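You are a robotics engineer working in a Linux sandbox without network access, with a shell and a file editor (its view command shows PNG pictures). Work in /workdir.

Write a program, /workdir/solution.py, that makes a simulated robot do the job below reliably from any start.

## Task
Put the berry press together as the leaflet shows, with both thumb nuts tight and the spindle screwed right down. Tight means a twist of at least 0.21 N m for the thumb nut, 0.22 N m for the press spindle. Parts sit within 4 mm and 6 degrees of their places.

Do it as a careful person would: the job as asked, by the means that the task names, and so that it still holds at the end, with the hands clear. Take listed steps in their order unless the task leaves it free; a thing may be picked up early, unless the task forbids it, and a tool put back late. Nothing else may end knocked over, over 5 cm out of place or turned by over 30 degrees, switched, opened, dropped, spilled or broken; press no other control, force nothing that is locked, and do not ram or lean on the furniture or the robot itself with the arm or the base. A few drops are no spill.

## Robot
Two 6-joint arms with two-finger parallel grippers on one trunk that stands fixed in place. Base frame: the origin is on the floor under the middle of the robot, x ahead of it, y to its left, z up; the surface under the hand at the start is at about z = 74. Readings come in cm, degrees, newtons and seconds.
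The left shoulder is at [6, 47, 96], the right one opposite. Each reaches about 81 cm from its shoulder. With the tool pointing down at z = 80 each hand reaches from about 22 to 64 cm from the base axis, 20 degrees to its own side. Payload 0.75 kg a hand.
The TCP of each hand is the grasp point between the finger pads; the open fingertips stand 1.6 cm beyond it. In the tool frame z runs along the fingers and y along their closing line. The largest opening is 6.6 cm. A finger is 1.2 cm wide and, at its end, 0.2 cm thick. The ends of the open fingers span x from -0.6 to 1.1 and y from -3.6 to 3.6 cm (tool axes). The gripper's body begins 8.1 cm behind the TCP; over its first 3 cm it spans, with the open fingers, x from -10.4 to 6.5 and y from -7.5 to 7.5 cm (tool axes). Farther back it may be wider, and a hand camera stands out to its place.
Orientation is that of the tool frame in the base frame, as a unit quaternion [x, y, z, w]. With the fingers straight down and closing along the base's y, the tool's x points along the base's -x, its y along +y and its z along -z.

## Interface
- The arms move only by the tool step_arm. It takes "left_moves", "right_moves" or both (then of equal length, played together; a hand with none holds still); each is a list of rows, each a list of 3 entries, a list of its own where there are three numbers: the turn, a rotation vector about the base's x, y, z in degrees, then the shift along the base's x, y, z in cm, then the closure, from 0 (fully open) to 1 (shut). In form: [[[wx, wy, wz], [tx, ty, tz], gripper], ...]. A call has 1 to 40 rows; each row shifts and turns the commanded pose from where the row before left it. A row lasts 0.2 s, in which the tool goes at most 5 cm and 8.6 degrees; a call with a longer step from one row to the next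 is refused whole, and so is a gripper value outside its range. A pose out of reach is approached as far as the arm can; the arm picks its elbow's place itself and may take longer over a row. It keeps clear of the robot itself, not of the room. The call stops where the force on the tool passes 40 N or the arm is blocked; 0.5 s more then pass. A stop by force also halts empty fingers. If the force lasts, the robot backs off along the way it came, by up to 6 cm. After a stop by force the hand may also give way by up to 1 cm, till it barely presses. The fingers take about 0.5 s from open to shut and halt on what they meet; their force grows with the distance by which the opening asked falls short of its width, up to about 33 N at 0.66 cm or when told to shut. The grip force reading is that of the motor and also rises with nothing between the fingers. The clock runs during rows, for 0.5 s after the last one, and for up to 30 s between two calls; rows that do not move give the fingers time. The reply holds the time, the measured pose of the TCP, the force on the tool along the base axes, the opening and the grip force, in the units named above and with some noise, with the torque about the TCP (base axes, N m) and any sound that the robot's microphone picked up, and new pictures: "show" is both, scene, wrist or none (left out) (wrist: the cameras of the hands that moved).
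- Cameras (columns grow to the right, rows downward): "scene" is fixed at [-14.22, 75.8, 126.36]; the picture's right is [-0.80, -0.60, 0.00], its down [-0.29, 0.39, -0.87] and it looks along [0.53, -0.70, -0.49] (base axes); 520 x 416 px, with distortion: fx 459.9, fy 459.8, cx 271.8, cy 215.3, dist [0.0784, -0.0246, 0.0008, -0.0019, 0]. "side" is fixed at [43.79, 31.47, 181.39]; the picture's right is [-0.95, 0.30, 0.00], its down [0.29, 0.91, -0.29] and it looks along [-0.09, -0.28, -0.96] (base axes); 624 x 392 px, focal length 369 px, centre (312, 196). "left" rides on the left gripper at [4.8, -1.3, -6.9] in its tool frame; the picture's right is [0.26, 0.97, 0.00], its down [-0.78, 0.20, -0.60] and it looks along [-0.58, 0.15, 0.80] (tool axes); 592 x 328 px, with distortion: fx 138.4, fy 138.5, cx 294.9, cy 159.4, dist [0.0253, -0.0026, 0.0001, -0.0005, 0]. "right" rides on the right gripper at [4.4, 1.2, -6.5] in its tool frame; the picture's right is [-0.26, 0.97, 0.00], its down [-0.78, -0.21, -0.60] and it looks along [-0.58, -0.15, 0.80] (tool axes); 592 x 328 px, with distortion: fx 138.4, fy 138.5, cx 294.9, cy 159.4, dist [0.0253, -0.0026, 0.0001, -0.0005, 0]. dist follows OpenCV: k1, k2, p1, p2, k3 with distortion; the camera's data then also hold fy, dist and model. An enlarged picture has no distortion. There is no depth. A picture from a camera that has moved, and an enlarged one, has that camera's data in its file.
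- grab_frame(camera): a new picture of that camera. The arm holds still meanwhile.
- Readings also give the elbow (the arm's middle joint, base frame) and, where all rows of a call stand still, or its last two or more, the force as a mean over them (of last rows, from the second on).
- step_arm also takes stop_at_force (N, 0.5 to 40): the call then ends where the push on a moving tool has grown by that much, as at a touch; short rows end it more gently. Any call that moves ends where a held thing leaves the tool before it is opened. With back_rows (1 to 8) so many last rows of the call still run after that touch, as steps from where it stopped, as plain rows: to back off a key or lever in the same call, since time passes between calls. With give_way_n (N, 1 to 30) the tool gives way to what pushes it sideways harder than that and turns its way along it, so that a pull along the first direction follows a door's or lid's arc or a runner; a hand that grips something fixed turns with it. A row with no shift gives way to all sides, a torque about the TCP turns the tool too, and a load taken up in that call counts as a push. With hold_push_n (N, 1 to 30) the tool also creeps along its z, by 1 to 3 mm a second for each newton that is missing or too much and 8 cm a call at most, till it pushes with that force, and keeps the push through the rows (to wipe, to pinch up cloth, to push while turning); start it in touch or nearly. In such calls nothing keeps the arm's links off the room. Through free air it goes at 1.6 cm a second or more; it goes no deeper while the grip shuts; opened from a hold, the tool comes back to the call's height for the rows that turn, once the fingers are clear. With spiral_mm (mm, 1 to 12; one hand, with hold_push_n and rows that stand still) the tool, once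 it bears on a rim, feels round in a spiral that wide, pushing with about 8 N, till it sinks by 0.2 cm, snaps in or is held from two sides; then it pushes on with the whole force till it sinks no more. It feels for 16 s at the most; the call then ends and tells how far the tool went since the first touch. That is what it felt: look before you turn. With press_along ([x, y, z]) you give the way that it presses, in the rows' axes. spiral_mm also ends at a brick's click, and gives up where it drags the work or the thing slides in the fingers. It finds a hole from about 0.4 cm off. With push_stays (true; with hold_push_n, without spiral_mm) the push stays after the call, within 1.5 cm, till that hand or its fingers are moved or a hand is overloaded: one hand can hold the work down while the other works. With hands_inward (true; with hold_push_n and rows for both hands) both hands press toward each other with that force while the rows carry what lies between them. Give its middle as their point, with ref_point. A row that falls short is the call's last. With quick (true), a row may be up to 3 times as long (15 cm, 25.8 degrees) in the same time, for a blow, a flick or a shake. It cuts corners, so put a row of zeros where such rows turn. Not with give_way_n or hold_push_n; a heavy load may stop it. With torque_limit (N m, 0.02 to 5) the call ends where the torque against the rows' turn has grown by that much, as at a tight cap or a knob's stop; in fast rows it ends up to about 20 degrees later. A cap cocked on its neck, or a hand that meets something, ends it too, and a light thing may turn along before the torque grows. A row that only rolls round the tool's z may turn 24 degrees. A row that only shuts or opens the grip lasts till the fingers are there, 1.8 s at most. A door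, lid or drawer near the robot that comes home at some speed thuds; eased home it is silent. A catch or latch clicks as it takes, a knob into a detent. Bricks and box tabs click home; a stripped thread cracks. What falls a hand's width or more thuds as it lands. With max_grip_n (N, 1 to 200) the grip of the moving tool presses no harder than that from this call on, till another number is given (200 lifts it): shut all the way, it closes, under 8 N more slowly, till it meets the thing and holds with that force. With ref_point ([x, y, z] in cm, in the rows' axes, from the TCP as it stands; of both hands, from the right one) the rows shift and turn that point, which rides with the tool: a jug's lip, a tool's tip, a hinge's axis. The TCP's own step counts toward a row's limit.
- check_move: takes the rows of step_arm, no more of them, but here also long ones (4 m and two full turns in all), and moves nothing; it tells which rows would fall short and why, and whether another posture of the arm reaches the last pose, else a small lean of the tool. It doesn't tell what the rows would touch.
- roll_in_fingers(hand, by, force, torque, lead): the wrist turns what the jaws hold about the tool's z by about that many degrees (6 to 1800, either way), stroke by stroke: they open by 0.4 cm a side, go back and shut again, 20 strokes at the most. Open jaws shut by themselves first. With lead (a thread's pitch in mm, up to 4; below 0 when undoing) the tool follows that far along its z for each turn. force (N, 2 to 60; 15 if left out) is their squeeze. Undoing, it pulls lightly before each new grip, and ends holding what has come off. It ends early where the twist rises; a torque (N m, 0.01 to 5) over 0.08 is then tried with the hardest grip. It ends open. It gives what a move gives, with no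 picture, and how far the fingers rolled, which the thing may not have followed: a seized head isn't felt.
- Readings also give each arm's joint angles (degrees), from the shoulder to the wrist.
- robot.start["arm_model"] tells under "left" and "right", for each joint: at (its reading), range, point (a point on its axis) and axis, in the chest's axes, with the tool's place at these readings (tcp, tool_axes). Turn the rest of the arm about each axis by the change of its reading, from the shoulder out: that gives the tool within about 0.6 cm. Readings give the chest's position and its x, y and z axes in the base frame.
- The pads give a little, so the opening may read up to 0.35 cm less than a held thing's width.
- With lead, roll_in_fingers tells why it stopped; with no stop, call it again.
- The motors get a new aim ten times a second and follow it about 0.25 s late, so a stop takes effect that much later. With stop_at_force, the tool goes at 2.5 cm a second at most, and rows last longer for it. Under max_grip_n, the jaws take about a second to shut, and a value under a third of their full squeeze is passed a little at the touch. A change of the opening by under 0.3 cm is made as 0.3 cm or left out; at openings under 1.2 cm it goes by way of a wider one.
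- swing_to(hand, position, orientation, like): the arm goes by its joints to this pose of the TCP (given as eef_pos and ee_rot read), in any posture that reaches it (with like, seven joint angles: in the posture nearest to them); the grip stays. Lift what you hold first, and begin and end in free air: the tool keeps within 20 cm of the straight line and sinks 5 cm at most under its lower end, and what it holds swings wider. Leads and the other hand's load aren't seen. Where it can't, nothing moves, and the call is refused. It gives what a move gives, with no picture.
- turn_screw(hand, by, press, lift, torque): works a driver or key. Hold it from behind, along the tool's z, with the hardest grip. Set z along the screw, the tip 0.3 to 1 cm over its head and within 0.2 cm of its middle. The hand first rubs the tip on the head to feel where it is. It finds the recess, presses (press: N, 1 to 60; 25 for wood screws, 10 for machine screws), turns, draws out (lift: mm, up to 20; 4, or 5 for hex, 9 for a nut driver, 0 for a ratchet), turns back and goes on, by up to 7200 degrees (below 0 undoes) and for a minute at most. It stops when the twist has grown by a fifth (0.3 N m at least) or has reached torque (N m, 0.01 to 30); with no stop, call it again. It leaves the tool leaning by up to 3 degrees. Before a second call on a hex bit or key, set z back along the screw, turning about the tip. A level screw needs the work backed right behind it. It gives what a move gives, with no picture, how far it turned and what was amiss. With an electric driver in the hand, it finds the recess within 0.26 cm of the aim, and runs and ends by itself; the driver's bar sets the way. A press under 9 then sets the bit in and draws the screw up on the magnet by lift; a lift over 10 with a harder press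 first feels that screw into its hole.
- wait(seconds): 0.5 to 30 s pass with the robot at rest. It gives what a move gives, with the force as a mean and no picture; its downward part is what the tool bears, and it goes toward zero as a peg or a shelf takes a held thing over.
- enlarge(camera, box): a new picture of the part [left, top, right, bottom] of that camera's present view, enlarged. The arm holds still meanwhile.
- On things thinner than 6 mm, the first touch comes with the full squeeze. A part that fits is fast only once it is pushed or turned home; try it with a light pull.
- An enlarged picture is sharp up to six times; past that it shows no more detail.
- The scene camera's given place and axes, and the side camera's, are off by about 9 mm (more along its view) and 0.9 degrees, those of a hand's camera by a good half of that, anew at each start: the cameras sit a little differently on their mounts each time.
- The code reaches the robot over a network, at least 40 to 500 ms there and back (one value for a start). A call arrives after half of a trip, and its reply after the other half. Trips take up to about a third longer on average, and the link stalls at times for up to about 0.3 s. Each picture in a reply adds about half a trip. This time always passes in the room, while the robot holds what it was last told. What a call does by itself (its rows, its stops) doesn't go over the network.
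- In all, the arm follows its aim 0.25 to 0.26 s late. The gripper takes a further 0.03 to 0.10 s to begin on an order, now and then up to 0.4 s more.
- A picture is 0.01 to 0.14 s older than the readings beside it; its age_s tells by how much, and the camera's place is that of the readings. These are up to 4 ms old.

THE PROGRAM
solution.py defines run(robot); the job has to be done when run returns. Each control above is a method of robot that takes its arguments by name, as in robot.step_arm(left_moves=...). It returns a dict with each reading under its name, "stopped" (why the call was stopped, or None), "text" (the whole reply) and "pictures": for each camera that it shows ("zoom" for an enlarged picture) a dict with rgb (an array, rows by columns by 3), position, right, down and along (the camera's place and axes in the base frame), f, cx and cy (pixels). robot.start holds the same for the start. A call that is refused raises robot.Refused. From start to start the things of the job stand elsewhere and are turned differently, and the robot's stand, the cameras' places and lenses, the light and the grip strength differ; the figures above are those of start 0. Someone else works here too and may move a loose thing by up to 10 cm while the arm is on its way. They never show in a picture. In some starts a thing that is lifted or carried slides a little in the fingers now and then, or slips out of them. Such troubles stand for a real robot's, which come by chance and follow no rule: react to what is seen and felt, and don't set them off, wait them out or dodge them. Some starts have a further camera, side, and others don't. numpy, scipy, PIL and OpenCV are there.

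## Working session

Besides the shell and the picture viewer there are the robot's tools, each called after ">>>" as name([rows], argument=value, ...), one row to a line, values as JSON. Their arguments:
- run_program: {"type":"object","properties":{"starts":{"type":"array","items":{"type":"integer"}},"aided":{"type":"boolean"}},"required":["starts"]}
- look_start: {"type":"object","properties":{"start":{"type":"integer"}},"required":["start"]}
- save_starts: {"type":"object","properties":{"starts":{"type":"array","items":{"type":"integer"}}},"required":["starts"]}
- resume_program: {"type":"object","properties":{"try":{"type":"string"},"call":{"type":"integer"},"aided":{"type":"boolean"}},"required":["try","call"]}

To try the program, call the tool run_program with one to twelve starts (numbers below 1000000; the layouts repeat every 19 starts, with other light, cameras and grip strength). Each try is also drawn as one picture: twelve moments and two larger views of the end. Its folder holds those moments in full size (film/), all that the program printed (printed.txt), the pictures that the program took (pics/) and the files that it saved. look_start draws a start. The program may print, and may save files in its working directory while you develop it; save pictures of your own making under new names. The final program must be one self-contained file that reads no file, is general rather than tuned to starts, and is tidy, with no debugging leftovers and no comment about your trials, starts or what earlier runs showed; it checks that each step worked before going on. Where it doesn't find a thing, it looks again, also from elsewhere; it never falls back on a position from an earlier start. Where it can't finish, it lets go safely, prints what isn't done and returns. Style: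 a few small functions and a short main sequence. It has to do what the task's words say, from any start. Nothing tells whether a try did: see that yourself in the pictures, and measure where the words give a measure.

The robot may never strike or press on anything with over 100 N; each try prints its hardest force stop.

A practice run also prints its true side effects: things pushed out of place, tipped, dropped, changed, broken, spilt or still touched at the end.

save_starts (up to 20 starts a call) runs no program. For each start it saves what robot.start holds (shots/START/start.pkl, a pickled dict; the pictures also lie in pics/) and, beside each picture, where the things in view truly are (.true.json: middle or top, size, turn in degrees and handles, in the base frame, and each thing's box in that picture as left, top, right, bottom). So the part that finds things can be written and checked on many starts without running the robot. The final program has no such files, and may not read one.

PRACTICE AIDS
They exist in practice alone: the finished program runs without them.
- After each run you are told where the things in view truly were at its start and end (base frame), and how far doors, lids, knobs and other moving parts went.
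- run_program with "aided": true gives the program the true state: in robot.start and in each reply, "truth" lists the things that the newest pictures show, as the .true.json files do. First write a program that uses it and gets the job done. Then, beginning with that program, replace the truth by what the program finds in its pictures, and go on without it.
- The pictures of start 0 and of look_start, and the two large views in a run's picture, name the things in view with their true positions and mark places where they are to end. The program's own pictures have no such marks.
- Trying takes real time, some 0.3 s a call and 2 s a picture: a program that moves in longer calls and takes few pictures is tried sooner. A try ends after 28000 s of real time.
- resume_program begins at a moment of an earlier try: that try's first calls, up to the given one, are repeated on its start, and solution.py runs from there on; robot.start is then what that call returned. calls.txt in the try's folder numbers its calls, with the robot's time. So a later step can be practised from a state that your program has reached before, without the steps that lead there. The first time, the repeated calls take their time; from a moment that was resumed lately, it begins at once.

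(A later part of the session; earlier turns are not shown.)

```bash
cd /workdir/dev; cat see.py
```

```text
from plan import *
from scipy.linalg import block_diag


# ------------------------------------------------------------------ seeing

def best_step(sights, frame, slopes, doubt, rounds=4, count=1500):
    """Searches, from coarse to fine, for the errors that bring edges onto the pictures'. sights: pairs of a view and edges.

    The edges move by `slopes @ errors` in the frame's axes; `doubt` is the errors' covariance."""
    root = np.linalg.cholesky(doubt + 1e-9 * np.eye(len(doubt)))
    sights = [(view, Edges(*(x[::1 + len(edges.point) // 250] for x in edges))) for view, edges in sights if len(edges.point) >= 8]
    sways = [norm(view.pull(edges.point, view.across(edges.point, edges.along), frame) @ slopes @ root, axis=1).mean() for view, edges in sights]
    pool, size = np.zeros((1, len(doubt))), 1.3
    for _ in range(rounds if sights else 0):
        draws = np.vstack([pool, pool[RNG.integers(len(pool), size=count)] + size * RNG.standard_normal((count, len(doubt)))])
        steps = draws @ (slopes @ root).T
        moves = frame @ motion(steps) @ inv(frame)
        scores = sum(view.rate(edges, moves, max(2, 2 ** round(np.log2(0.5 * size * sway + 1e-9)))) * min(len(edges.point), 60)
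                     for (view, edges), sway in zip(sights, sways))
        seen = np.linalg.pinv(slopes @ root, 1e-3) @ steps.T
        pool = seen.T[np.argsort(-scores * np.exp(-(seen ** 2).sum(0) / 150))[:25]]
        size *= 0.45
    return root @ pool[0]


TINTS = dict(  # log (red / green), log (blue / green) and log green, each less the board's
    floor=[(0, 0, 0), (0, 0, -0.5), (-0.41, 0.04, 0.25), (-0.41, 0.04, -0.3), (-0.14, 0.01, -0.1), (-0.28, 0.03, 0), (-0.2, 0.15, -1.2)],
    blue=[(-0.38, 0.31, 0.2), (-0.3, 0.25, -0.4)], steel=[(-0.23, 0.18, 0.6), (-0.17, 0.13, 0.1), (-0.12, 0.09, -0.3)],
    beech=[(-0.2, -0.02, 0.7), (-0.1, -0.08, 0.55), (-0.02, -0.13, 0.25), (0.03, -0.18, -0.1)],
    oak=[(0.1, -0.29, -0.1), (0.06, -0.22, 0.3), (0, -0.15, 0.5)], brass=[(-0.25, -0.1, 0.8), (-0.23, -0.2, 0.7), (-0.15, -0.38, 0.6), (0, -0.55, 0.3), (0.05, -0.6, -0.2)])
TINTS['bright'] = TINTS['steel']
TILTS = np.array([shift()] + [turn(axis, sign * angle) for angle in (12, 25, 40, 55) for sign in (1, -1) for axis in (0, 1)])


def tints(rgb):
    red, green, blue = np.moveaxis(np.log(np.clip(rgb, 0, 255) + 5), -1, 0)
    return np.stack([red - green, blue - green, green], -1)


def dropped(kind, turns, places):
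    """Poses with these turns that have the part's middle over these places and touch the floor."""
    poses = turns.copy()
    poses[:, :3, 3] = np.c_[places, np.zeros(len(places))] - turns[:, :3, :3] @ kind.model.middle
    points = carry(poses, kind.model.cloud[::1 + len(kind.model.cloud) // 80])
    poses[:, 2, 3] += (floor_at(points) - points[..., 2]).max(1)
    return poses, np.ptp(floor_at(points), axis=1) > 0


def distinct(kind, poses, scores, count, apart):
    """Indices of the best poses that differ from each other."""
    order, chosen = np.argsort(-scores)[:3000], []
    corners = carry(poses[order], kind.model.corners)
    while len(order) and len(chosen) < count:
        chosen.append(order[0])
        far = norm(corners - corners[0], axis=2).max(1) > apart
        order, corners = order[far], corners[far]
    return np.array(chosen, int)


def guesses(kind, view, likeness):
    """Resting poses at which a part would cover the pixels that look like it; the best first."""
    def alike(points, every=1):
        u, v = np.moveaxis(np.clip(view.project(points) + 1.5, 0, view.size + 1).astype(int), -1, 0)
        return padded[kind.stuff_of[::every], v, u].mean(-1)

    def cover(poses):
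        return alike(carry(poses, kind.samples))

    padded = np.pad(likeness, ((0, 0), (1, 1), (1, 1)), constant_values=0.2)
    places, poses = grid(np.arange(-25, 15, 0.6), np.arange(-48, 48, 0.6)), []
    for rest in kind.rests:
        upright = kind.round and abs(rest[2, 2]) > 0.99
        for T in rz(np.arange(0, 1 if upright else 360, 10)) @ rest:
            marks = (kind.samples[::7] - kind.model.middle) @ T[:3, :3].T + carry(rest, kind.model.middle) * UP
            likely = np.argsort(-alike(np.c_[places, floor_at(places)][:, None] + marks, 7))[:30]
            poses.append(dropped(kind, np.tile(T, (30, 1, 1)), places[likely])[0])
    poses = np.concatenate(poses)
    poses = poses[distinct(kind, poses, cover(poses), 12, 1.5)]
    which, tilt, x, y = grid(range(len(poses)), range(len(TILTS)), span(0.8, 0.4), span(0.8, 0.4)).T
    which, tilt = which.astype(int), tilt.astype(int)
    poses, on_edge = dropped(kind, TILTS[tilt] @ poses[which], carry(poses, [kind.model.middle])[which, 0, :2] + np.c_[x, y])
    scores = cover(poses) * np.where(tilt == 0, 1, np.where(on_edge, 0.97, 0.8))
    best = scores.reshape(-1, 25).argmax(1) + np.arange(0, len(poses), 25)
    sockets = [spot.pose for spot in SOCKETS.get(kind, [])]
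    poses, scores = np.array([*poses[best], *sockets]), np.array([*scores[best], *(1.2 * cover(T) for T in sockets)])
    best = distinct(kind, poses, scores, 60, 0.3)
    return poses[best], scores[best]


def resting_doubt(kind, pose, sideways=0.4):
    """The doubt of a part that was just found: small in height and tilt where it lies flat on one level."""
    floors = floor_at(carry(pose, kind.model.cloud))
    flat = min(norm(rest[2, :3] - pose[2, :3]) for rest in kind.rests) < 0.02 and np.ptp(floors) == 0
    return spread((sideways, sideways, 0.1 if flat else 0.3), (1.5, 1.5, 6) if flat else 7, inv(pose) @ shift(*carry(pose, kind.model.middle)))


def sliding(far):
    """The doubt of a thing that may have slid about that far."""
    return spread((far, far, 0), (0, 0, 7 * far))


def standing_parts():
    """The base, and the staves and posts in their stands."""
    return [Part(BASE, shift(), sliding(0.1)), *(Part(STAVE, slot, spread((0.04, 0.04, 0.01), 0.7)) for slot in RACK), *(Part(POST, stand, sliding(0.2)) for stand in POST_STANDS)]


def find_board(picture, table_height=74):
    """The pose of the robot's base frame in the world's, from a fixed camera."""
    view, tried = View(picture), []
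    scene = GROUND + [(part.kind.model, part.pose) for part in standing_parts()]
    for x, y, yaw in grid([35, 47, 59], [-16, -4, 8], [-15, 0, 15]):
        board = shift(x, y, table_height - TABLE_Z) @ rz(yaw)
        view.pose = inv(board) @ view.read
        edges = view.outline(scene, range(1, len(scene)), 12)
        steps = grid(span(7, 1), span(7, 1), [0], [0], [0], [-5, 0, 5])
        scores = view.rate(edges, motion(steps), 8)
        tried += [(scores[k], board @ motion(steps[k])) for k in np.argsort(-scores)[:2]]
    found = []
    for _, board in sorted(tried, key=lambda t: -t[0])[:6]:
        view.pose = inv(board) @ view.read
        edges = view.outline(scene, range(1, len(scene)))
        move = motion(best_step([(view, edges)], shift(), np.eye(6), spread(1, (0.5, 0.5, 2))))
        found.append((view.rate(edges, move[None], 2)[0], board @ move))
    board = max(found, key=lambda t: t[0])[1]
    return inv(shift(*board[:2, 3], table_height - TABLE_Z) @ rz(heading(board)))


class Bench:
    """All that is believed about the hands and the parts."""

    def __init__(self, robot):
        base = find_board(robot.start['pictures']['scene'])
        self.hands, self.parts = [Hand(robot, side, base) for side in ('left', 'right')], standing_parts()
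        self.base, self.eye, self.lost, self.lookouts, self.mishaps = self.parts[0], Eye(robot, base), [], [], 0
        self.seats = {kind: [Spot(place, rise, on=self.base, turns=ANY_WAY if kind is SPINDLE else None) for place in places] for kind, (places, rise) in SEATS.items()}

    def scene(self, view):
        """The ground, the parts and what the picture can show of the robot, as they stood for it."""
        def fingers(tool, opening):
            return [(model, tool @ shift(y=side * opening / 2)) for model, side in FINGERS]

        platform = [(PLATFORM, self.hands[0].base)]
        if view.source is self.eye:
            view.pose = self.eye.pose
            arms = [piece for hand in self.hands for piece in fingers(hand.pose, hand.opening) + hand.limbs()]
            return GROUND + [(part.kind.model, part.pose) for part in self.parts] + arms + platform
        hand = view.source
        tool, view.pose = hand.tool_at(view.joints), hand.camera_at(view.joints)
        return GROUND + [(part.kind.model, tool @ hand.hold if part is hand.load else part.pose) for part in self.parts] + fingers(tool, view.opening) + platform

    def index(self, part):
        return len(GROUND) + self.parts.index(part)

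    def landmarks(self, *without):
        """The board, its stands and the parts that lie still."""
        return [1, 2] + [self.index(part) for part in self.parts if part not in (*without, *(hand.load for hand in self.hands))]

    def loose(self, kind=None):
        """The parts (of one kind) that aren't in the press yet."""
        return [part for part in self.parts[1:] if not part.seat and kind in (None, part.kind)]

    def riders(self, part):
        """A part with what is seated on it."""
        return [other for other in self.parts if other is part or other.seat and other.seat.on is part]

    def fingertips(self):
        return len(GROUND) + len(self.parts) + np.arange(2)

    def adjust(self, thing, step):
        thing.stray = thing.stray + step
        if thing in self.hands:
            thing.errors = thing.errors + step
        elif thing is self.eye:
            thing.pose = thing.pose @ motion(step)
        else:
            move = thing.pose @ motion(step) @ inv(thing.pose)
            for part in self.riders(thing):
                part.pose = move @ part.pose
        for hand in self.hands:
            if hand.load is thing:
                hand.hold = hand.hold @ motion(step)
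            hand.carry_load()

    def equations(self, view, wanted, things, reach):
        """For each edge point: how it moves with the things' steps, how far it is off (both in units of its noise), and a weight."""
        edges = view.outline(self.scene(view), wanted)
        if not len(edges.point):
            return np.zeros((0, sum(len(thing.stray) for thing in things) + 2))
        sharpness = view.f[0] / norm(edges.point - view.pose[:3, 3], axis=1)
        across, miss, weight = view.match(edges, round(reach * np.clip(0.1 * np.median(sharpness), 1, 3)))
        columns = []
        for thing in things:
            if thing in self.hands:
                carried = np.isin(edges.thing, [*self.fingertips(), thing.load and self.index(thing.load)])[:, None]
                columns.append(carried * view.pull(edges.point, across, thing.pose) @ thing.slopes(thing.tool_at)
                               - (thing is view.source) * view.pull(edges.point, across, view.pose) @ thing.slopes(thing.camera_at))
            elif thing is self.eye:
                columns.append(-view.pull(edges.point, across, view.pose) * (thing is view.source))
            else:
                columns.append(np.isin(edges.thing, [*map(self.index, self.riders(thing))])[:, None] * view.pull(edges.point, across, thing.pose))
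        noise = np.hypot(0.35, 0.025 * sharpness)
        found, expected = np.bincount(edges.thing, weight)[edges.thing], np.bincount(edges.thing)[edges.thing]
        return np.c_[np.c_[np.hstack(columns), miss] / noise[:, None], weight / (1 + found / 40) * np.clip(5 * found / expected - 0.5, 0, 1)]

    def refine(self, views, wanted, things, reaches=(4, 3, 2)):
        """Least squares: adjusts the things till the wanted edges lie on the pictures'. Returns the doubts that remain."""
        prior = inv(block_diag(*(thing.doubt + 1e-8 * np.eye(len(thing.stray)) for thing in things)))
        ends = np.cumsum([len(thing.stray) for thing in things])
        blocks = [slice(end - len(thing.stray), end) for thing, end in zip(things, ends)]
        for reach in reaches:
            rows = np.vstack([self.equations(view, wanted, things, reach) for view in views])
            J, miss, step = rows[:, :-2], rows[:, -2], np.zeros(len(prior))
            for width in (reach, 2, 1.5, 1.5):
                weight = rows[:, -1] / (1 + ((miss - J @ step) / (1.5 * width)) ** 2) ** 2
                certainty = prior + J.T * weight @ J
                step = np.linalg.solve(certainty, J.T * weight @ miss - prior @ np.concatenate([thing.stray for thing in things]))
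            for thing, block in zip(things, blocks):
                self.adjust(thing, step[block])
        doubt = inv(certainty)
        return [doubt[block, block] for block in blocks]

    def settle(self, views, wanted, things, reaches=(4, 3, 2)):
        """Refines, and takes the outcome as what is believed from now on."""
        for thing, doubt in zip(things, self.refine(views, wanted, things, reaches)):
            thing.doubt, thing.stray = doubt, 0 * thing.stray

    def support(self, view, wanted):
        """The share of these things' edges that the picture bears out."""
        edges = view.outline(self.scene(view), wanted, 3)
        if not len(edges.point):
            return 0.
        across, miss, weight = view.match(edges, 4)
        tolerance = np.hypot(0.7, 0.06 * view.f[0] / norm(edges.point - view.pose[:3, 3], axis=1))
        return float(np.minimum(2 * weight, 1) * np.exp(-0.5 * (miss / tolerance) ** 2) @ balance(across) * len(miss) / (len(miss) + 8))

    def calibrate(self, views):
        """Finds how the camera sits on its hand, from the outlines of the fingers."""
        hand, view = views[0].source, views[0]
        edges = view.outline(self.scene(view), self.fingertips(), 3)
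        self.adjust(hand, np.r_[np.zeros(9), best_step([(view, edges)], view.pose, -np.eye(6), hand.doubt[9:, 9:])])
        self.settle(views, self.fingertips(), [hand], (4, 3, 2, 2))
        return min(self.support(view, self.fingertips()) for view in views)

    def set_eye(self):
        """Finds the fixed camera's pose."""
        view, wanted = self.eye.picture(BOARD.corners), self.landmarks()
        self.adjust(self.eye, best_step([(view, view.outline(self.scene(view), wanted))], view.pose, -np.eye(6), self.eye.doubt, 6))
        self.refine([view], wanted, [self.eye])
        views = [view] + [self.eye.picture(points) for points in (self.base.corners, np.vstack([part.corners for part in self.parts[1:11]]))]
        self.settle(views, wanted, [self.eye, *self.parts], (5, 3, 2, 2))
        return self.support(views[1], [self.index(self.base)])

    def pin(self, thing, views, wanted, widenings, enough):
        """Searches for a hand's errors or a part's pose; casts wider, by one more doubt after the other, till the support is enough."""
        def restore(states):
            for other, state in zip(things, states):
                vars(other).update(state)

        things, tried = self.hands + self.parts, []
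        start, doubt = [dict(vars(other)) for other in things], thing.doubt + 1e-8 * np.eye(len(thing.stray))
        for more in [0, *widenings]:
            restore(start)
            thing.doubt = doubt + more
            sights = [(view, view.outline(self.scene(view), wanted)) for view in views]
            frame, slopes = (views[0].pose, -thing.slopes(thing.camera_at)) if thing in self.hands else (thing.pose, np.eye(6))
            self.adjust(thing, best_step(sights, frame, slopes, thing.doubt, *((6, 2500) if tried or np.trace(doubt) > 150 else (3, 600))))
            self.refine(views, wanted, [thing])
            counts = np.minimum([len(edges.point) for _, edges in sights], 60)
            support = counts @ [self.support(view, wanted) for view in views] / max(counts.sum(), 1)
            tried.append((support - min(thing.stray @ np.linalg.solve(doubt, thing.stray) / 300, 0.15), support, [dict(vars(other)) for other in things]))
            if tried[-1][0] > enough or counts.sum() < 50:
                break
        _, support, states = max(tried, key=lambda t: t[0])
        restore(states)
        return support

    def likeness(self, view, kind):
        """How much each pixel looks like each stuff of this kind of part; it counts little on known things and far from the board."""
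        width, height = view.size // 4
        rays = view.rays(4 * grid(range(height), range(width))[:, ::-1] + 1.5)
        which = cast(self.scene(view), view.pose[:3, 3], rays)[2].reshape(height, width)
        x, y, _ = (view.pose[:3, 3] + rays * (1 - view.pose[2, 3]) / np.minimum(rays[:, 2:], -0.01)).T
        taken = (which > 1) | ((np.abs(x + 5) > 23) | (np.abs(y) > 52)).reshape(height, width)
        taken = cv2.resize(np.float32(taken), tuple(view.size)) > 0.3
        tint = tints(view.rgb)
        if view.f[0] == view.source.lens.f[0] and (which == 1).sum() > 60:
            view.source.board_tint = np.median(cv2.resize(tint, (width, height))[which == 1], axis=0)
        tint = np.float32((tint - view.source.board_tint) * [1, 1, 0.15])
        apart = {name: np.min([norm(tint - np.float32([r, b, 0.15 * g]), axis=2) for r, b, g in shades], axis=0) for name, shades in TINTS.items()}
        nearest = np.min(list(apart.values()), axis=0)
        likes = (np.clip(0.5 + (apart['floor'] - apart[stuff]) / 0.08, 0, 1) * np.clip(1.5 - (apart[stuff] - nearest) / 0.06, 0, 1) for stuff in kind.stuffs)
        return np.array([cv2.GaussianBlur(np.where(taken, 0.2, like), (0, 0), view.f[0] / 150) for like in likes])

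    def try_pose(self, views, kind, pose):
        """A part fitted from this pose on, and how well the pictures bear it out."""
        part = Part(kind, pose, resting_doubt(kind, pose))
        self.parts.append(part)
        support = self.pin(part, views, [self.index(part)], [], 1)
        part.stray = np.zeros(6)
        return support, self.parts.pop()

    def identify(self, views, kind):
        """The best fit of a part of this kind to what no known thing accounts for in the first picture."""
        poses, covers = guesses(kind, views[0], self.likeness(views[0], kind))
        if covers[0] < 0.5:
            return 0, None
        nudges, scores = motion(grid(*[span(0.4, 0.2)] * 3, [0], [0], [0])), []
        for pose, cover in zip(poses, covers):
            edges = views[0].outline(GROUND[:2] + [(kind.model, pose)], [2], 6)
            scores.append(cover * views[0].rate(edges, nudges, 4).max())
        fits = [(self.try_pose(views, kind, poses[k]), covers[k]) for k in np.argsort(scores)[-6:]]
        return max(((support * min(cover + 0.2, 1), part) for (support, part), cover in fits), key=lambda fit: fit[0])

    def cloud(self, *without):
        """Points on all that stands in the way, with the front edge of the robot's own platform."""
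        platform = carry(self.hands[0].base, grid([18], np.arange(-60, 60, 1.), [77.5, 83.5]))
        return np.vstack([STANDS.cloud, platform] + [part.cloud for part in self.parts if part not in without])

    def look(self, hand, part=None, also=np.zeros((0, 3))):
        """Corrects the hand and the parts from a wide picture and enlarged ones of a part; tells how well that part is borne out."""
        views, press = [hand.picture()], self.riders(self.base)
        shaky = self.base.doubt[0, 0] > 0.3 ** 2
        self.bearing = self.pin(hand, views, self.landmarks(part, *press * bool(shaky)), [hand.first_doubt * (k / 6) ** 2 for k in range(1, 7)], 0.4)
        if part:
            views += [camera.picture(np.vstack([part.corners, also])) for camera in (hand, self.eye)]
        if shaky or self.support(views[0], [self.index(self.base)]) < 0.3:
            self.pin(self.base, views, [*map(self.index, press)], [sliding(1), sliding(4)], 0.4)
        if part not in (None, self.base):
            self.pin(part, views[1:], [self.index(part)], [8 * part.doubt, 35 * part.doubt], 0.5)
        for other in self.parts:
            other.loosen(sliding(0.01))
        self.settle(views, self.landmarks(part) + ([self.index(part)] if part else []), [hand, self.eye, *self.parts])
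        return max(self.support(view, [self.index(part)]) for view in views[1:]) if part else views[0]

    def search(self, hand, kinds):
        """Looks for a part of each of these kinds that isn't known yet."""
        def close_ups(part):
            return [camera.picture(part.middle + 1.3 * (part.corners - part.middle)) for camera in (hand, self.eye)]

        wide = self.look(hand)
        for kind in kinds:
            last = next((part for part in self.lost if part.kind is kind), None)
            quality, part = self.try_pose(close_ups(last), kind, last.pose) if last and wide.inside(wide.project(last.corners)).all() else (0, None)
            if quality < 0.45:
                quality, part = self.identify([wide], kind)
                quality, part = self.identify(close_ups(part), kind) if quality > 0.3 else (0, None)
            if quality > 0.4:
                self.parts.append(part)
                self.lost = [other for other in self.lost if other is not last]
```

```bash
cd /workdir/dev; cat act.py; cat lab.py e6.py; cat ../lg.sh ../m.sh
```

```text
from see import *


# ------------------------------------------------------------------ getting about, and finding things

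PARKED = np.array([0, -5, 90, 0, 80, 0.])
LOOKOUTS = [(-12, 18, 0), (-9, -14, 0), (-12, -28, 0), (4, -30, 0), (-14, -5, 0), (-8, -40, 0), (-8, 40, 0), (5, 25, 0), (10, 0, 0)]
FAINT = 0.3  # with less support than this a part isn't where it is believed to be


def park(bench, hand):
    if norm(hand.read - PARKED) > 10:
        hand.follow(route(hand, PARKED, bench.cloud(hand.load)))


def travel(bench, hand, joints):
    """Takes a hand over the things to these joint readings, with the other one out of the way."""
    park(bench, bench.hands[hand is bench.hands[0]])
    hand.follow(route(hand, joints, bench.cloud(hand.load)))


def get_bearings(bench):
    """Calibrates each hand's camera on its fingers, and finds all cameras' places from the board."""
    for hand in bench.hands:
        views = [hand.picture()]
        bench.calibrate(views)
        for opening in (1.5, 3.5):
            hand.open_to(opening)
            views.append(hand.picture(carry(hand.pose, grid([-1, 1.5], [-2.5, 2.5], [-3, 2]))))
        bench.calibrate(views)
        hand.open_to(WIDEST)
        bench.look(hand)
    for hand in bench.hands:
        park(bench, hand)
    bench.set_eye()
    bench.lookouts = list(LOOKOUTS)


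def missing(bench):
    return [kind for kind in (HOOP, BEAM, RAM, POST, STAVE, SPINDLE, NUT) for _ in range(len(bench.seats[kind]) - sum(part.kind is kind for part in bench.parts))]


def view_from_above(bench, target, distance, slant=0):
    """Brings the nearer hand's camera over a place; returns that hand, or None if neither gets there."""
    for hand in sorted(bench.hands, key=lambda hand: norm(carry(hand.base, hand.shoulder) - target)):
        joints = viewpoint(hand, target, distance, bench.cloud(), slant)
        if joints is not None:
            travel(bench, hand, joints)
            return hand


def survey(bench):
    """Looks from one lookout after another till all parts are known."""
    while bench.lookouts and missing(bench):
        hand = view_from_above(bench, bench.lookouts.pop(0), 30, RNG.uniform(0, 35) * bool(bench.mishaps))
        if hand:
            bench.search(hand, missing(bench))


def forget(bench, part):
    """Gives a part up as lost, to be sought around where it was last."""
    x, y, _ = part.middle
    bench.parts.remove(part)
    bench.lost.append(part)
    bench.lookouts = [(x + dx, y + dy, 0) for dx, dy in ((0, 0), (-7, 0), (7, 0), (0, -9), (0, 9))] + LOOKOUTS


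# ------------------------------------------------------------------ handling

def take_hold(bench, hop):
    """Brings the fingers round the part, as the pictures show it, and shuts them, which centres and squares it."""
    def tool(back=0):
        return backed(part.pose @ hop.grasp, back)

    hand, part, pinch = hop.hand, hop.part, shift(PAD_X, 0, 1)
    height = hover_height(part.kind, part.pose, tool())
    travel(bench, hand, hand.joints_for(tool(height + 1.5)))
    part.loosen(spread(0.05, 1) if hop.source.rise or part.seat else spread(0.25, 1))
    for _ in range(3):
        if bench.look(hand, part) < FAINT and part is not bench.base:
            forget(bench, part)
            raise Mishap(f'the {part.kind.name} is not where it was')
        if norm(carry(part.pose, part.kind.model.corners) - carry(hop.source.pose, part.kind.model.corners), axis=1).max() > 2:
            raise Mishap(f'the {part.kind.name} lies otherwise than planned')
        off = hand.off(tool(height))
        hand.move(tool(height), 0.25)
        if off < 1.2:
            break
    hand.open_to(hop.width + PLAY)
    hand.hop = hop
    hand.move(tool(), 0.2, pace=0.8)
    hand.open_to(0, tool())
    if abs(hand.opening - hop.width + 0.15) > 0.35:
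        raise Mishap(f'the fingers missed the {part.kind.name}')
    x, _, z, _, swing, _ = gap(shift(), inv(hand.pose @ pinch) @ tool() @ pinch)
    return pinch @ shift(x, 0, z) @ ry(swing) @ inv(hop.grasp @ pinch)


def pick_up(bench, hop):
    hand, part = hop.hand, hop.part
    hand.hold, hand.load, part.doubt = take_hold(bench, hop), part, 0
    part.loosen(spread((0.15, 0.05, 0.15), (2, 2, 1.5), inv(hand.hold) @ shift(PAD_X, 0, 1)))
    hand.follow(hand.line(shift(z=hop.source.rise + 2) @ hand.pose, pace=0.8), free=not hop.source.rise)


def let_go(hand):
    """Opens the fingers and takes them clear."""
    hop, hand.hop, hand.load = hand.hop, None, None
    hand.open_to(max(hop.width + PLAY, hand.opening))
    hand.follow(hand.line(backed(hand.pose, hover_height(hop.part.kind, hop.part.pose, hand.pose)), pace=0.8))
    hand.open_to(WIDEST)


def watch_load(bench, hop):
    """Finds how the load lies in the fingers, and where its spot is."""
    hand, part = hop.hand, hop.part
    part.loosen(spread((0.1, 0.02, 0.1), (0.7, 2, 0.5), inv(hand.hold) @ shift(PAD_X, 0, 1)))
    bench.look(hand, part, carry(shift(z=hop.spot.rise) @ hop.spot.pose @ hop.turn, part.kind.model.corners * [1.3, 1.3, 0]))


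def heights(hop):
    """How far the lowest and the highest edge of the part's foot are over its spot."""
    over = (carry(hop.part.pose, hop.part.kind.foot) - carry(hop.spot.pose @ hop.turn, hop.part.kind.foot))[:, 2]
    return over.min(), over.max()


def sink(hand, bottom, step):
    """Goes down onto a pose in steps, so short that it never presses hard, till it is there or the load is held up."""
    while (before := hand.pose[2, 3] - bottom[2, 3]) > -0.1:
        wanted = min(step, max(before + 0.3, 0.6))
        hand.follow(hand.line(shift(z=before - wanted) @ bottom, pace=0.5), free=False)
        if before - hand.pose[2, 3] + bottom[2, 3] < 0.35 * wanted or hand.force[2] > 12:
            break


def lower(bench, hop):
    """Lowers the load onto its spot; where it is held up, lifts it a little and aims anew."""
    def tool(height, aside=(0, 0)):
        return shift(*aside, height) @ hop.spot.pose @ hop.turn @ inv(hand.hold)

    hand, rise = hop.hand, hop.spot.rise
    travel(bench, hand, hand.joints_for(tool(rise + 4)))
    watch_load(bench, hop)
    for attempt in range(8):
        aside = RNG.standard_normal(2) * 0.025 * min(attempt, 4)
        if heights(hop)[0] > rise:
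            hand.move(tool(rise + 1.1), 0.25)
            watch_load(bench, hop)
            hand.move(tool(rise + 0.45, aside), 0.09 if rise else 0.3, pace=0.5)
            hand.follow(hand.line(tool(rise - 0.4, aside), pace=0.4), free=False)
        sink(hand, tool(0, aside), np.clip(rise / 4, 0.8, 2))
        bench.base.loosen(sliding(0.1))
        watch_load(bench, hop)
        low, high = heights(hop)
        if high < 0.33:
            return
        hand.follow(hand.line(shift(z=rise + 1 - low if high > rise - 0.8 else 0.8) @ hand.pose, pace=0.5), free=False)
    raise Mishap(f'the {hop.part.kind.name} does not go down')


def put_down(bench, hop):
    """Lowers the load, lets it go, and looks where it has come to rest."""
    lower(bench, hop)
    part = hop.part
    let_go(hop.hand)
    part.pose, part.doubt = hop.spot.pose @ hop.turn, 0
    part.loosen(spread((0.1, 0.1, 0.2), 2))
    if bench.look(hop.hand, part) < FAINT:
        forget(bench, part)


def free_hands(bench):
    """After a mishap: puts back what is still held, gives up what fell, and takes the fingers clear."""
    for hand in bench.hands:
        hop = hand.hop
        if hand.load and hand.opening < hop.width - 0.55:
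            if hop.spot and norm((hop.part.pose - hop.spot.pose)[:2, 3]) < 1.5:
                hop.part.pose = hop.spot.pose @ hop.turn
            forget(bench, hop.part)
        elif hand.load and hop.spot and hop.spot is not hop.source:
            hand.hop = hop._replace(spot=hop.source, turn=shift())
            hand.follow(hand.line(shift(z=max(hop.spot.rise + 2 - heights(hop)[0], 0)) @ hand.pose, pace=0.8), free=False)
            put_down(bench, hand.hop)
        if hand.hop:
            let_go(hand)


# ------------------------------------------------------------------ the steps of the job; each is repeated till it tells that it is done

def shift_part(bench, parts, goals):
    """Makes the first hop of the way of one of these parts to one of the goals."""
    hop = plan(bench, parts, goals, whim=min(bench.mishaps, 3))
    if not hop:
        raise Mishap(f'no grasp is found for the {parts[0].kind.name}')
    pick_up(bench, hop)
    put_down(bench, hop)


def set_aside(bench, part, way=np.zeros((0, 2))):
    """Moves a part to a free place. A beam on its side is let go half turned back, so that it comes to lie flat."""
    rest = BEAM.grounded(ry(45)) if part.kind is BEAM and lean(part.pose) > 60 else part.kind.parks[0][0]
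    shift_part(bench, [part], free_places(bench, part.kind, rest, np.vstack([bench.cloud(part), np.c_[way, np.ones(len(way))]])))


def slide_base(bench, place):
    """Drags the base by its spout."""
    base = bench.base
    if norm(gap(base.pose, place) * [1, 1, 0, 0, 0, 0.1]) < 1:
        return True
    hop = plan(bench, [base], [Spot(place)], whim=min(bench.mishaps, 3))
    if not hop:
        raise Mishap('no grasp is found for the base')
    hold = take_hold(bench, hop)
    hop.hand.follow(hop.hand.line(place @ inv(hold), pace=0.5), free=False)
    bench.adjust(base, gap(shift(), inv(base.pose) @ hop.hand.pose @ hold) * [1, 1, 0, 0, 0, 1])
    base.stray = np.zeros(6)
    base.loosen(sliding(0.7))
    let_go(hop.hand)
    bench.look(hop.hand, base)


def fill(bench, kind, seat):
    """Brings a part of this kind into its seat."""
    parts = bench.loose(kind)
    for part in parts:
        step = gap(seat.pose, kind.nearest(part.pose, seat.pose) if seat.turns is None else part.pose)
        if norm(step[:3]) < 0.35 and norm(step[3:5 + (seat.turns is None)]) < 5:
            part.seat = seat
            return True
    if not parts:
        bench.lookouts = list(LOOKOUTS)
        raise Mishap(f'no {kind.name} is to be seen')
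    if kind is BEAM and lean(parts[0].pose) > 60:
        set_aside(bench, parts[0])
    else:
        shift_part(bench, parts, [seat])


def turn_once(bench, part):
    """One clockwise stroke on a nut or the spindle. Tells after how many degrees the twist stopped it, if it did."""
    hop, angle = plan_stroke(bench, part)
    if not hop:
        raise Mishap(f'no grasp is found to turn the {part.kind.name}')
    hand, pitch = hop.hand, THREADS[part.kind][0]
    hand.hold, hand.load = take_hold(bench, hop), part
    hand.carry_load()
    start, axis = hand.pose, shift(*part.pose[:3, 3])
    tools = [axis @ shift(z=-pitch * a / 360) @ rz(-a) @ inv(axis) @ start for a in np.arange(5, angle + 1, 5)]
    stopped = hand.follow(hand.joints_for(np.array(tools)), free=False, torque_limit=0.33)
    turned = (10 - heading(hand.pose @ inv(start))) % 360 - 10
    let_go(hand)
    part.loosen(spread(0.1, (1, 1, 5)))
    bench.base.loosen(sliding(0.15))
    return turned if stopped else None


def persist(bench, step, *args, tries=12):
    bench.mishaps = 0
    for _ in range(tries):
        try:
            free_hands(bench)
            survey(bench)
            if step(bench, *args):
                return True
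        except Mishap as mishap:
            bench.mishaps += 1
            print('Trying again:', mishap)
    return False
from act import *
import pickle,time,os,sys,functools,traceback
np.set_printoptions(precision=2,suppress=True,linewidth=220)
KINDS={k.name:k for k in [*SEATS,BASE]}; KIND={'oak stave':STAVE,'basket hoop':HOOP,'press ram':RAM,'hollow post':POST,'press beam':BEAM,'thumb nut':NUT,'press spindle':SPINDLE}
BASES={0:(45,7),7:(45,7),10:(45,7),1:(45,2),11:(45,2),2:(50,-8),3:(40,-8),15:(40,-8),4:(40,2),5:(40,2),8:(40,2),6:(55,-3),9:(45,-13),16:(45,-13),12:(45,-3),13:(45,-3),14:(55,2),17:(55,2),18:(45,-8)}
class L: n=0; t=0; truth=[]; robot=None; bench=None; k=0; f=None; start=0; last={}
def log(*a):
    if L.f is None: L.f=open('log.txt','a')
    print(f'[{L.n} {L.t:.0f}s]',*a,file=L.f,flush=True)
class Rec:
    def __init__(s,robot):
        s.r=robot; s.start=robot.start; s.Refused=robot.Refused; L.robot=s; L.truth=robot.start.get('truth',[])
        L.start=int(os.getcwd().split('start')[-1])
    def __getattr__(s,n):
        f=getattr(s.r,n)
        def g(**k):
            r=f(**k); L.n+=1; L.t=r.get('t',L.t); L.truth=r.get('truth') or L.truth
            if 't' in r: L.last=r
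            if r.get('stopped'): log('STOPPED',r['stopped'])
            for line in r.get('text','').split('\n'):
                if 'sound' in line.lower() or 'heard' in line.lower(): log('SOUND',line)
            return r
        return g
def true_of(part):
    T=L.truth['things'] if isinstance(L.truth,dict) else L.truth
    c=[(np.array(t['centre'])-[*BASES[L.start%19],75.2]-part.middle,t) for t in T if KIND.get(t['name']) is part.kind and 'centre' in t]
    if not c: return ''
    d,t=min(c,key=lambda x:norm(x[0])); return f"true-est {d} tilt {t['tilt']} yaw {t['yaw']}"
class Pk(pickle.Pickler):
    def persistent_id(s,o):
        if isinstance(o,Kind): return ('kind',o.name)
        if o is L.robot and o is not None: return ('robot',)
class Up(pickle.Unpickler):
    def persistent_load(s,p): return KINDS[p[1]] if p[0]=='kind' else L.robot
    def find_class(s,m,n): return globals()[n] if n in globals() and not m.startswith(('numpy','scipy')) else super().find_class(m,n)
class Box: pass
def dump(o,name):
    mod=sys.modules.setdefault(Bench.__module__,Box())
    for c in (Bench,Eye,Hand,Part,View,Spot,Hop,Edges): setattr(mod,c.__name__,c)
    with open(name,'wb') as f: Pk(f).dump(o)
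def load(name): return Up(open(name,'rb')).load()
def checkpoint(bench,*more): dump((L.n,bench,*more),f'ck{L.n}.pkl'); log('CHECKPOINT')
def draw(bench,view,wanted=None,s=1):
    sc=bench.scene(view); e=view.outline(sc,wanted if wanted is not None else range(1,len(GROUND)+len(bench.parts)+2),4)
    im=cv2.resize(np.clip(view.rgb,0,255).astype(np.uint8),None,fx=s,fy=s,interpolation=cv2.INTER_CUBIC)
    if len(e.point):
        _,miss,w=view.match(e,4)
        for p,m,ww in zip((view.project(e.point)+.5)*s-.5,miss,w):
            cv2.circle(im,(int(round(p[0])),int(round(p[1]))),1 if s>1 or view.f[0]>200 else 0,(0,255,0) if abs(m)<max(1.2,view.f[0]/250) and ww>.3 else (255,0,0),-1)
    return im
def wrap(owner,name,after=None,before=None):
    f=globals()[name] if owner is None else getattr(owner,name)
    @functools.wraps(f)
    def g(*a,**k):
        pre=before(*a,**k) if before else None
        r=f(*a,**k)
        if after: after(r,pre,*a,**k)
        return r
    if owner is None: globals()[name]=g
    else: setattr(owner,name,g)
SEEN=[]
def snap(bench,tag=''):
    os.makedirs('ov',exist_ok=True)
    if SEEN:
        im=np.hstack([cv2.resize(x,(x.shape[1]*328//x.shape[0],328),interpolation=cv2.INTER_AREA) for x in (draw(bench,v) for v in SEEN[-3:])]); cv2.putText(im,f'{L.n} {tag}',(5,322),0,.5,(255,255,0),1)
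        cv2.imwrite(f'ov/{L.n:04d}.jpg',im[...,::-1])
    SEEN.clear()
def slim(v):
    import copy
    w=copy.copy(v); w.maps={}; w.rgb=np.clip(v.rgb+.5,0,255).astype(np.uint8); return w
def keep(bench,views,*more):
    os.makedirs('st',exist_ok=True)
    for h in (*bench.hands,bench.eye): h.lens.rgb=None; h.lens.valid=None
    dump((bench,[slim(v) for v in views],*more),f'st/{L.n:04d}.pkl')
def restore(name):
    b,views,*more=load(name)
    for v in views: v.rgb=v.rgb.astype(np.float32)
    return (b,views,*more)
def instrument():
    for c in Hand,Eye: wrap(c,'picture',lambda r,pre,*a,**k:SEEN.append(r))
    wrap(Bench,'set_eye',lambda r,pre,b:(log(f'eye q{r:.2f}',gap(pre,b.eye.pose),gap(shift(),b.base.pose)),keep(b,SEEN[-3:]),snap(b)),lambda b:b.eye.pose)
    def looked(r,pre,b,hand,part=None,*a,**k):
        if not part: r=0
        log(f'look {hand.side[0]} b{b.bearing:.2f} q{r:.2f} hand',gap(pre[0],hand.pose),*([part.kind.name,gap(pre[1],part.pose),'at',part.middle,f'lean {lean(part.pose):.1f}',true_of(part)] if part else []),'base',gap(shift(),b.base.pose)[[0,1,5]])
        keep(b,SEEN[-3:],b.parts.index(part) if part else None); snap(b,f'q{r:.2f}')
    wrap(Bench,'look',looked,lambda b,hand,part=None,*a,**k:(hand.pose,part.pose if part else None))
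    def ident(r,pre,b,views,kind):
        view=views[0]
        if r[1] is None or len(views)<2: return
        log(f'identify {kind.name} q{r[0]:.2f}',r[1].middle,f'lean {lean(r[1].pose):.0f}',true_of(r[1])); keep(b,views,kind)
        b.parts.append(r[1]); os.makedirs('ov',exist_ok=True); cv2.imwrite(f'ov/{L.n:04d}i.jpg',np.hstack([cv2.resize(x,(x.shape[1]*328//x.shape[0],328)) for x in (draw(b,v,[b.index(r[1])]) for v in views)])[...,::-1]); b.parts.pop()
    wrap(Bench,'identify',ident)
    wrap(Bench,'pin',lambda r,pre,b,t,v,w,wi,en:log(f'pin {t.side if t in b.hands else t.kind.name} q{r:.2f}',gap(pre,t.pose)) if wi and (r<.35 or norm(gap(pre,t.pose)[:3])>1) else 0,lambda b,t,*a:t.pose)
    def fol(r,pre,h,path,*a,**k):
        log(f'  follow {len(path)} miss',gap(h.tool_at(path[-1]),h.pose),'F',h.force.round(1),'M',h.torque,'lead',h.lead[1:3],*(['foot',h.load.pose[:3,3]] if h.load else []))
    wrap(Hand,'follow',fol)
    wrap(Hand,'open_to',lambda r,pre,h,o,*a,**k:log(f'  open {o:.2f} -> {h.opening} F{L.last[h.side+"_grasp_force"]}',gap(pre,h.pose)),lambda h,*a,**k:h.pose)
    def planned(r,pre,b,parts,goals,whim=0):
        log('PLAN',parts[0].kind.name,*((r.part.middle,r.hand.side,r.width,f'tilt {180-lean(r.part.pose@r.grasp):.0f}>{180-lean((r.spot.pose@r.turn)@r.grasp):.0f} to',(r.spot.pose@r.turn)[:3,3],r.hand.joints_for((r.spot.pose@r.turn)@r.grasp).round()) if r else ['NONE']))
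    wrap(None,'plan',planned)
    wrap(None,'plan_stroke',lambda r,pre,b,p:log('STROKE',p.kind.name,p.pose[:3,3],r[1],*([r[0].hand.side,f'tilt {180-lean(r[0].grasp):.0f}'] if r[0] else [])))
    wrap(None,'turn_once',lambda r,pre,b,p:log('TURNED',r))
    wrap(None,'forget',lambda r,pre,b,p:log('FORGET',p.kind.name,p.middle,true_of(p)))
    wrap(None,'persist',lambda r,pre,b,step,*a,**k:(log('DONE' if r else 'FAILED',step.__name__,getattr(a[0],'name','') if a else '',f'mishaps {b.mishaps} cpu {time.process_time():.0f}'),checkpoint(b)))
    init=Mishap.__init__
    Mishap.__init__=lambda s,*a:(init(s,*a),log('MISHAP',*a))[0]
def resume(robot,path):
    Rec(robot); L.n,*r=load('/workdir/runs/'+path); return r
def guarded(f):
    @functools.wraps(f)
    def g(robot):
        instrument()
        try: f(robot)
        except SystemExit: pass
        except Exception: t=traceback.format_exc(); log(t); print('CRASH',t[-350:])
    return g
def make_room(bench):
    place, blockers, way = work_place(bench)
    log('WORK',place[:2,3],[p.kind.name for p in blockers])
    if blockers: set_aside(bench, blockers[0], way)
    return not blockers
@guarded
def run(robot):
    bench=Bench(Rec(robot)); get_bearings(bench)
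    persist(bench,make_room)
    persist(bench,slide_base,work_place(bench)[0],tries=4)
    for hand in bench.hands: park(bench,hand)
    print(gap(shift(),bench.base.pose))
#!/bin/bash
# lg.sh run from to : compact log
awk -v a=$2 -v b=$3 '{n=substr($1,2)+0; if(n>=a&&n<=b)print}' runs/$1/log.txt | sed 's/ M \[[^]]*\]//; s/  */ /g; s/\[ /[/g; s/ \]/]/g; s/ hand \[[^]]*\]//; s/ lead \[[^]]*\]//; s/\(miss \[[^ ]* [^ ]* [^ ]*\)[^]]*/\1/; s/ [0-9]*s\]/]/; s/\([^0-9]\)0\./\1./g; s/follow/f/' | grep -v ' open ' | cut -c1-200
#!/bin/bash
# m.sh run pattern cols [scale] : montage of overlays
python - "$@" <<'P'
import sys,glob,cv2; sys.path.insert(0,'/workdir/dev'); from ld import mont
fs=[]
for p in sys.argv[2].split(','): fs+=sorted(glob.glob(f'/workdir/runs/{sys.argv[1]}/ov/{p.zfill(4) if p.isdigit() else p}.jpg'))
print([f.split('/')[-1][:-4] for f in fs]); mont([cv2.imread(f) for f in fs],int(sys.argv[3]),rgb=False,s=float(sys.argv[4]) if len(sys.argv)>4 else 1)
P
```

View /workdir/start0/pics/000_scene.png

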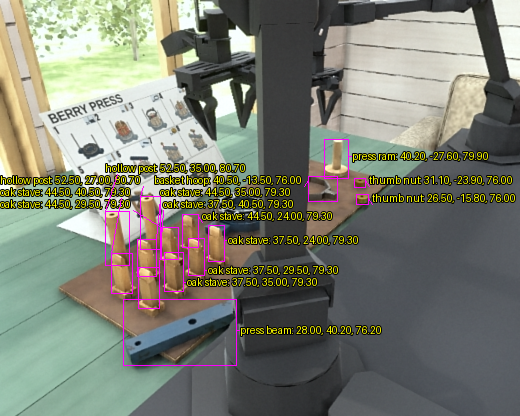

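```bash
cd /workdir; ls runs | tail -30; ls runs/027_start14; ./lg.sh 027_start14 60 140
```

```text
010_start14
010_start17
010_start4
010_start7
011_start1
012_start1
013_start1
013_start16
013_start3
014_start1
014_start16
014_start3
015_start3
016_start16
016_start3
017_start3
018_start3
019_start15
019_start3
020_start15
021_start15
022_start15
023_start15
024_start15
025_start15
026_start15
027_start1
027_start14
027_start17
027_start6
calls.txt
ck137.pkl
ck69.pkl
film
film.png
log.txt
ov
pics
printed.txt
solution.py
st
[60] f 2 miss [.22 .02 .46] F [-7.9 -.3 .3] foot [-5.76 48.02 -1.43]
[63] look l b.46 q.63 beam [-.15 -.07 -.35 -.21 .3 -.08] at [-5.92 47.96 -.78] lean .4 true-est [-.08 .34 .58] tilt 1 yaw 29.0 base [.05 -.03 .59]
[65] f 4 miss [.43 .04 .65] F [-1.1 -.3 -5.9]
[69] pin base q.00 [. . . -. . .]
[69] look l b.65 q.69 beam [.28 -.04 -.25 -.58 -.91 -.02] at [-5.74 47.97 -.44] lean 1.1 true-est [-.16 .33 .24] tilt 0 yaw 29.0 base [.05 -.03 .59]
[69] WORK [-13.5 4.5] []
[69] DONE make_room mishaps 0 cpu 24
[69] CHECKPOINT
[69] PLAN base [-1.34 -.04 8.2] left 2.22 tilt 22>22 to [-13.5 4.5 -.] [-65. 48. 84. 33. 44. -84.]
[70] f 26 miss [.7 .13 .19] F [1.7 -2.1 3.3]
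[73] look l b.54 q.71 base [-.03 .02 .02 .05 -.1 -.52] at [-1.38 -.02 8.21] lean .1 base [.03 -.01 .07]
[74] f 2 miss [-.06 -.17 -.12] F [2. -2.9 3.4]
[77] look l b.58 q.71 base [. . . -.01 -.01 .02] at [-1.38 -.02 8.21] lean .1 base [.03 -.01 .09]
[78] f 1 miss [.04 -.06 .12] F [2.4 -3.9 -4.5]
[80] f 11 miss [-.23 .04 -.04] F [1.2 -1.6 3.1]
[81] f 1 miss [-.07 -.14 .12] F [-4.7 7.1 2.2]
[83] STOPPED stopped in row 16 (left hand): the held thing left the tool; the commanded pose is now the measured one
[83] f 29 miss [6.52 -2.22 .2] F [-.2 .3 .8]
[85] f 11 miss [.15 -.24 .29] F [-. .5 -5.8]
[89] pin base q.64 [4.83 -.83 .01 .02 .03 -6.67]
[89] look l b.58 q.70 base [4.82 -.82 .01 .03 .03 -6.64] at [-3.54 1.65 8.21] lean .1 base [-2.15 1.5 -6.37]
[89] PLAN base [-3.54 1.65 8.21] left 2.22 tilt 8>8 to [-13.5 4.5 .] [-60. 51. 76. 11. 50. -62.]
[90] f 4 miss [.13 .1 -.45] F [-10.3 12.8 -.8]
[93] look l b.66 q.72 base [-.02 .01 .01 -. .02 .07] at [-3.56 1.66 8.22] lean .1 base [-2.17 1.52 -6.3]
[94] f 1 miss [-.13 -.02 -.11] F [2. -2. 3.6]
[96] f 10 miss [-.35 .34 -.1] F [.2 -.2 2.9]
[97] f 1 miss [-.04 -.01 .08] F [-10.1 12. 1.9]
[99] STOPPED stopped in row 14 (left hand): the held thing left the tool; the commanded pose is now the measured one
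[99] f 24 miss [4.51 -.8 .26] F [-.8 -.2 .8]
[101] f 11 miss [.15 -.22 .24] F [-. .4 -5.6]
[105] pin base q.64 [5.04 -.6 .01 . -.01 -8.28]
[105] look l b.64 q.69 base [5.04 -.59 .01 -. -.01 -8.26] at [-5.33 2.94 8.23] lean .1 base [-3.95 2.68 -11.03]
[105] PLAN base [-5.33 2.94 8.23] left 2.22 tilt 0>0 to [-13.5 4.5 .] [-57. 53. 72. 2. 56. -54.]
[106] f 3 miss [-.04 .16 -.51] F [-10.4 11.7 -.4]
[109] look l b.65 q.72 base [. . -. .03 -.04 .07] at [-5.33 2.94 8.22] lean .1 base [-3.95 2.68 -10.96]
[110] f 1 miss [-.13 .07 -.] F [1.4 -2.2 3.2]
[112] f 11 miss [-.1 .18 .19] F [1.9 -2.3 3.3]
[113] f 1 miss [-.01 .05 .03] F [-9.1 10.2 2.4]
[115] STOPPED stopped in row 15 (left hand): the held thing left the tool; the commanded pose is now the measured one
[115] f 20 miss [1.83 -.45 .35] F [3.7 -5.6 -.9]
[117] f 11 miss [.14 -.13 -.13] F [. -.5 -6.]
[121] pin base q.60 [5.64 -.04 .01 .06 .03 -10.47]
[121] look l b.65 q.67 base [5.63 -.05 .01 .05 .02 -10.45] at [-7.39 3.96 8.22] lean .1 base [-6.01 3.67 -12.65]
[121] PLAN base [-7.39 3.96 8.22] left 2.22 tilt 0>0 to [-13.5 4.5 .] [-57. 53. 72. 2. 56. -54.]
[122] f 3 miss [-.13 .18 -.47] F [-8.9 10.2 -.2]
[125] look l b.57 q.70 base [-. .01 . -. -.03 .22] at [-7.4 3.96 8.22] lean .2 base [-6.02 3.68 -12.43]
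[126] f 1 miss [-.08 .19 -.16] F [1.5 -2.1 3.6]
[128] f 10 miss [-.12 .19 .26] F [2.2 -2. 3.3]
[129] f 1 miss [.1 -.12 .14] F [-8.7 10. 2.]
[131] STOPPED stopped in row 17 (left hand): the held thing left the tool; the commanded pose is now the measured one
[131] f 16 miss [-.14 -.07 .34] F [-2.2 4.4 .]
[133] f 11 miss [-.01 .06 -.19] F [. .2 -6.]
[137] pin base q.58 [5.34 .05 .03 .04 .04 -10.39]
[137] look l b.65 q.66 base [5.35 .01 .01 .03 .04 -10.42] at [-9.66 4.65 8.22] lean .2 base [-8.28 4.41 -10.59]
[137] FAILED slide_base mishaps 0 cpu 42
[137] CHECKPOINT
[138] f 20 miss [.14 -.02 .29] F [7.9 -.2 3.8]
```

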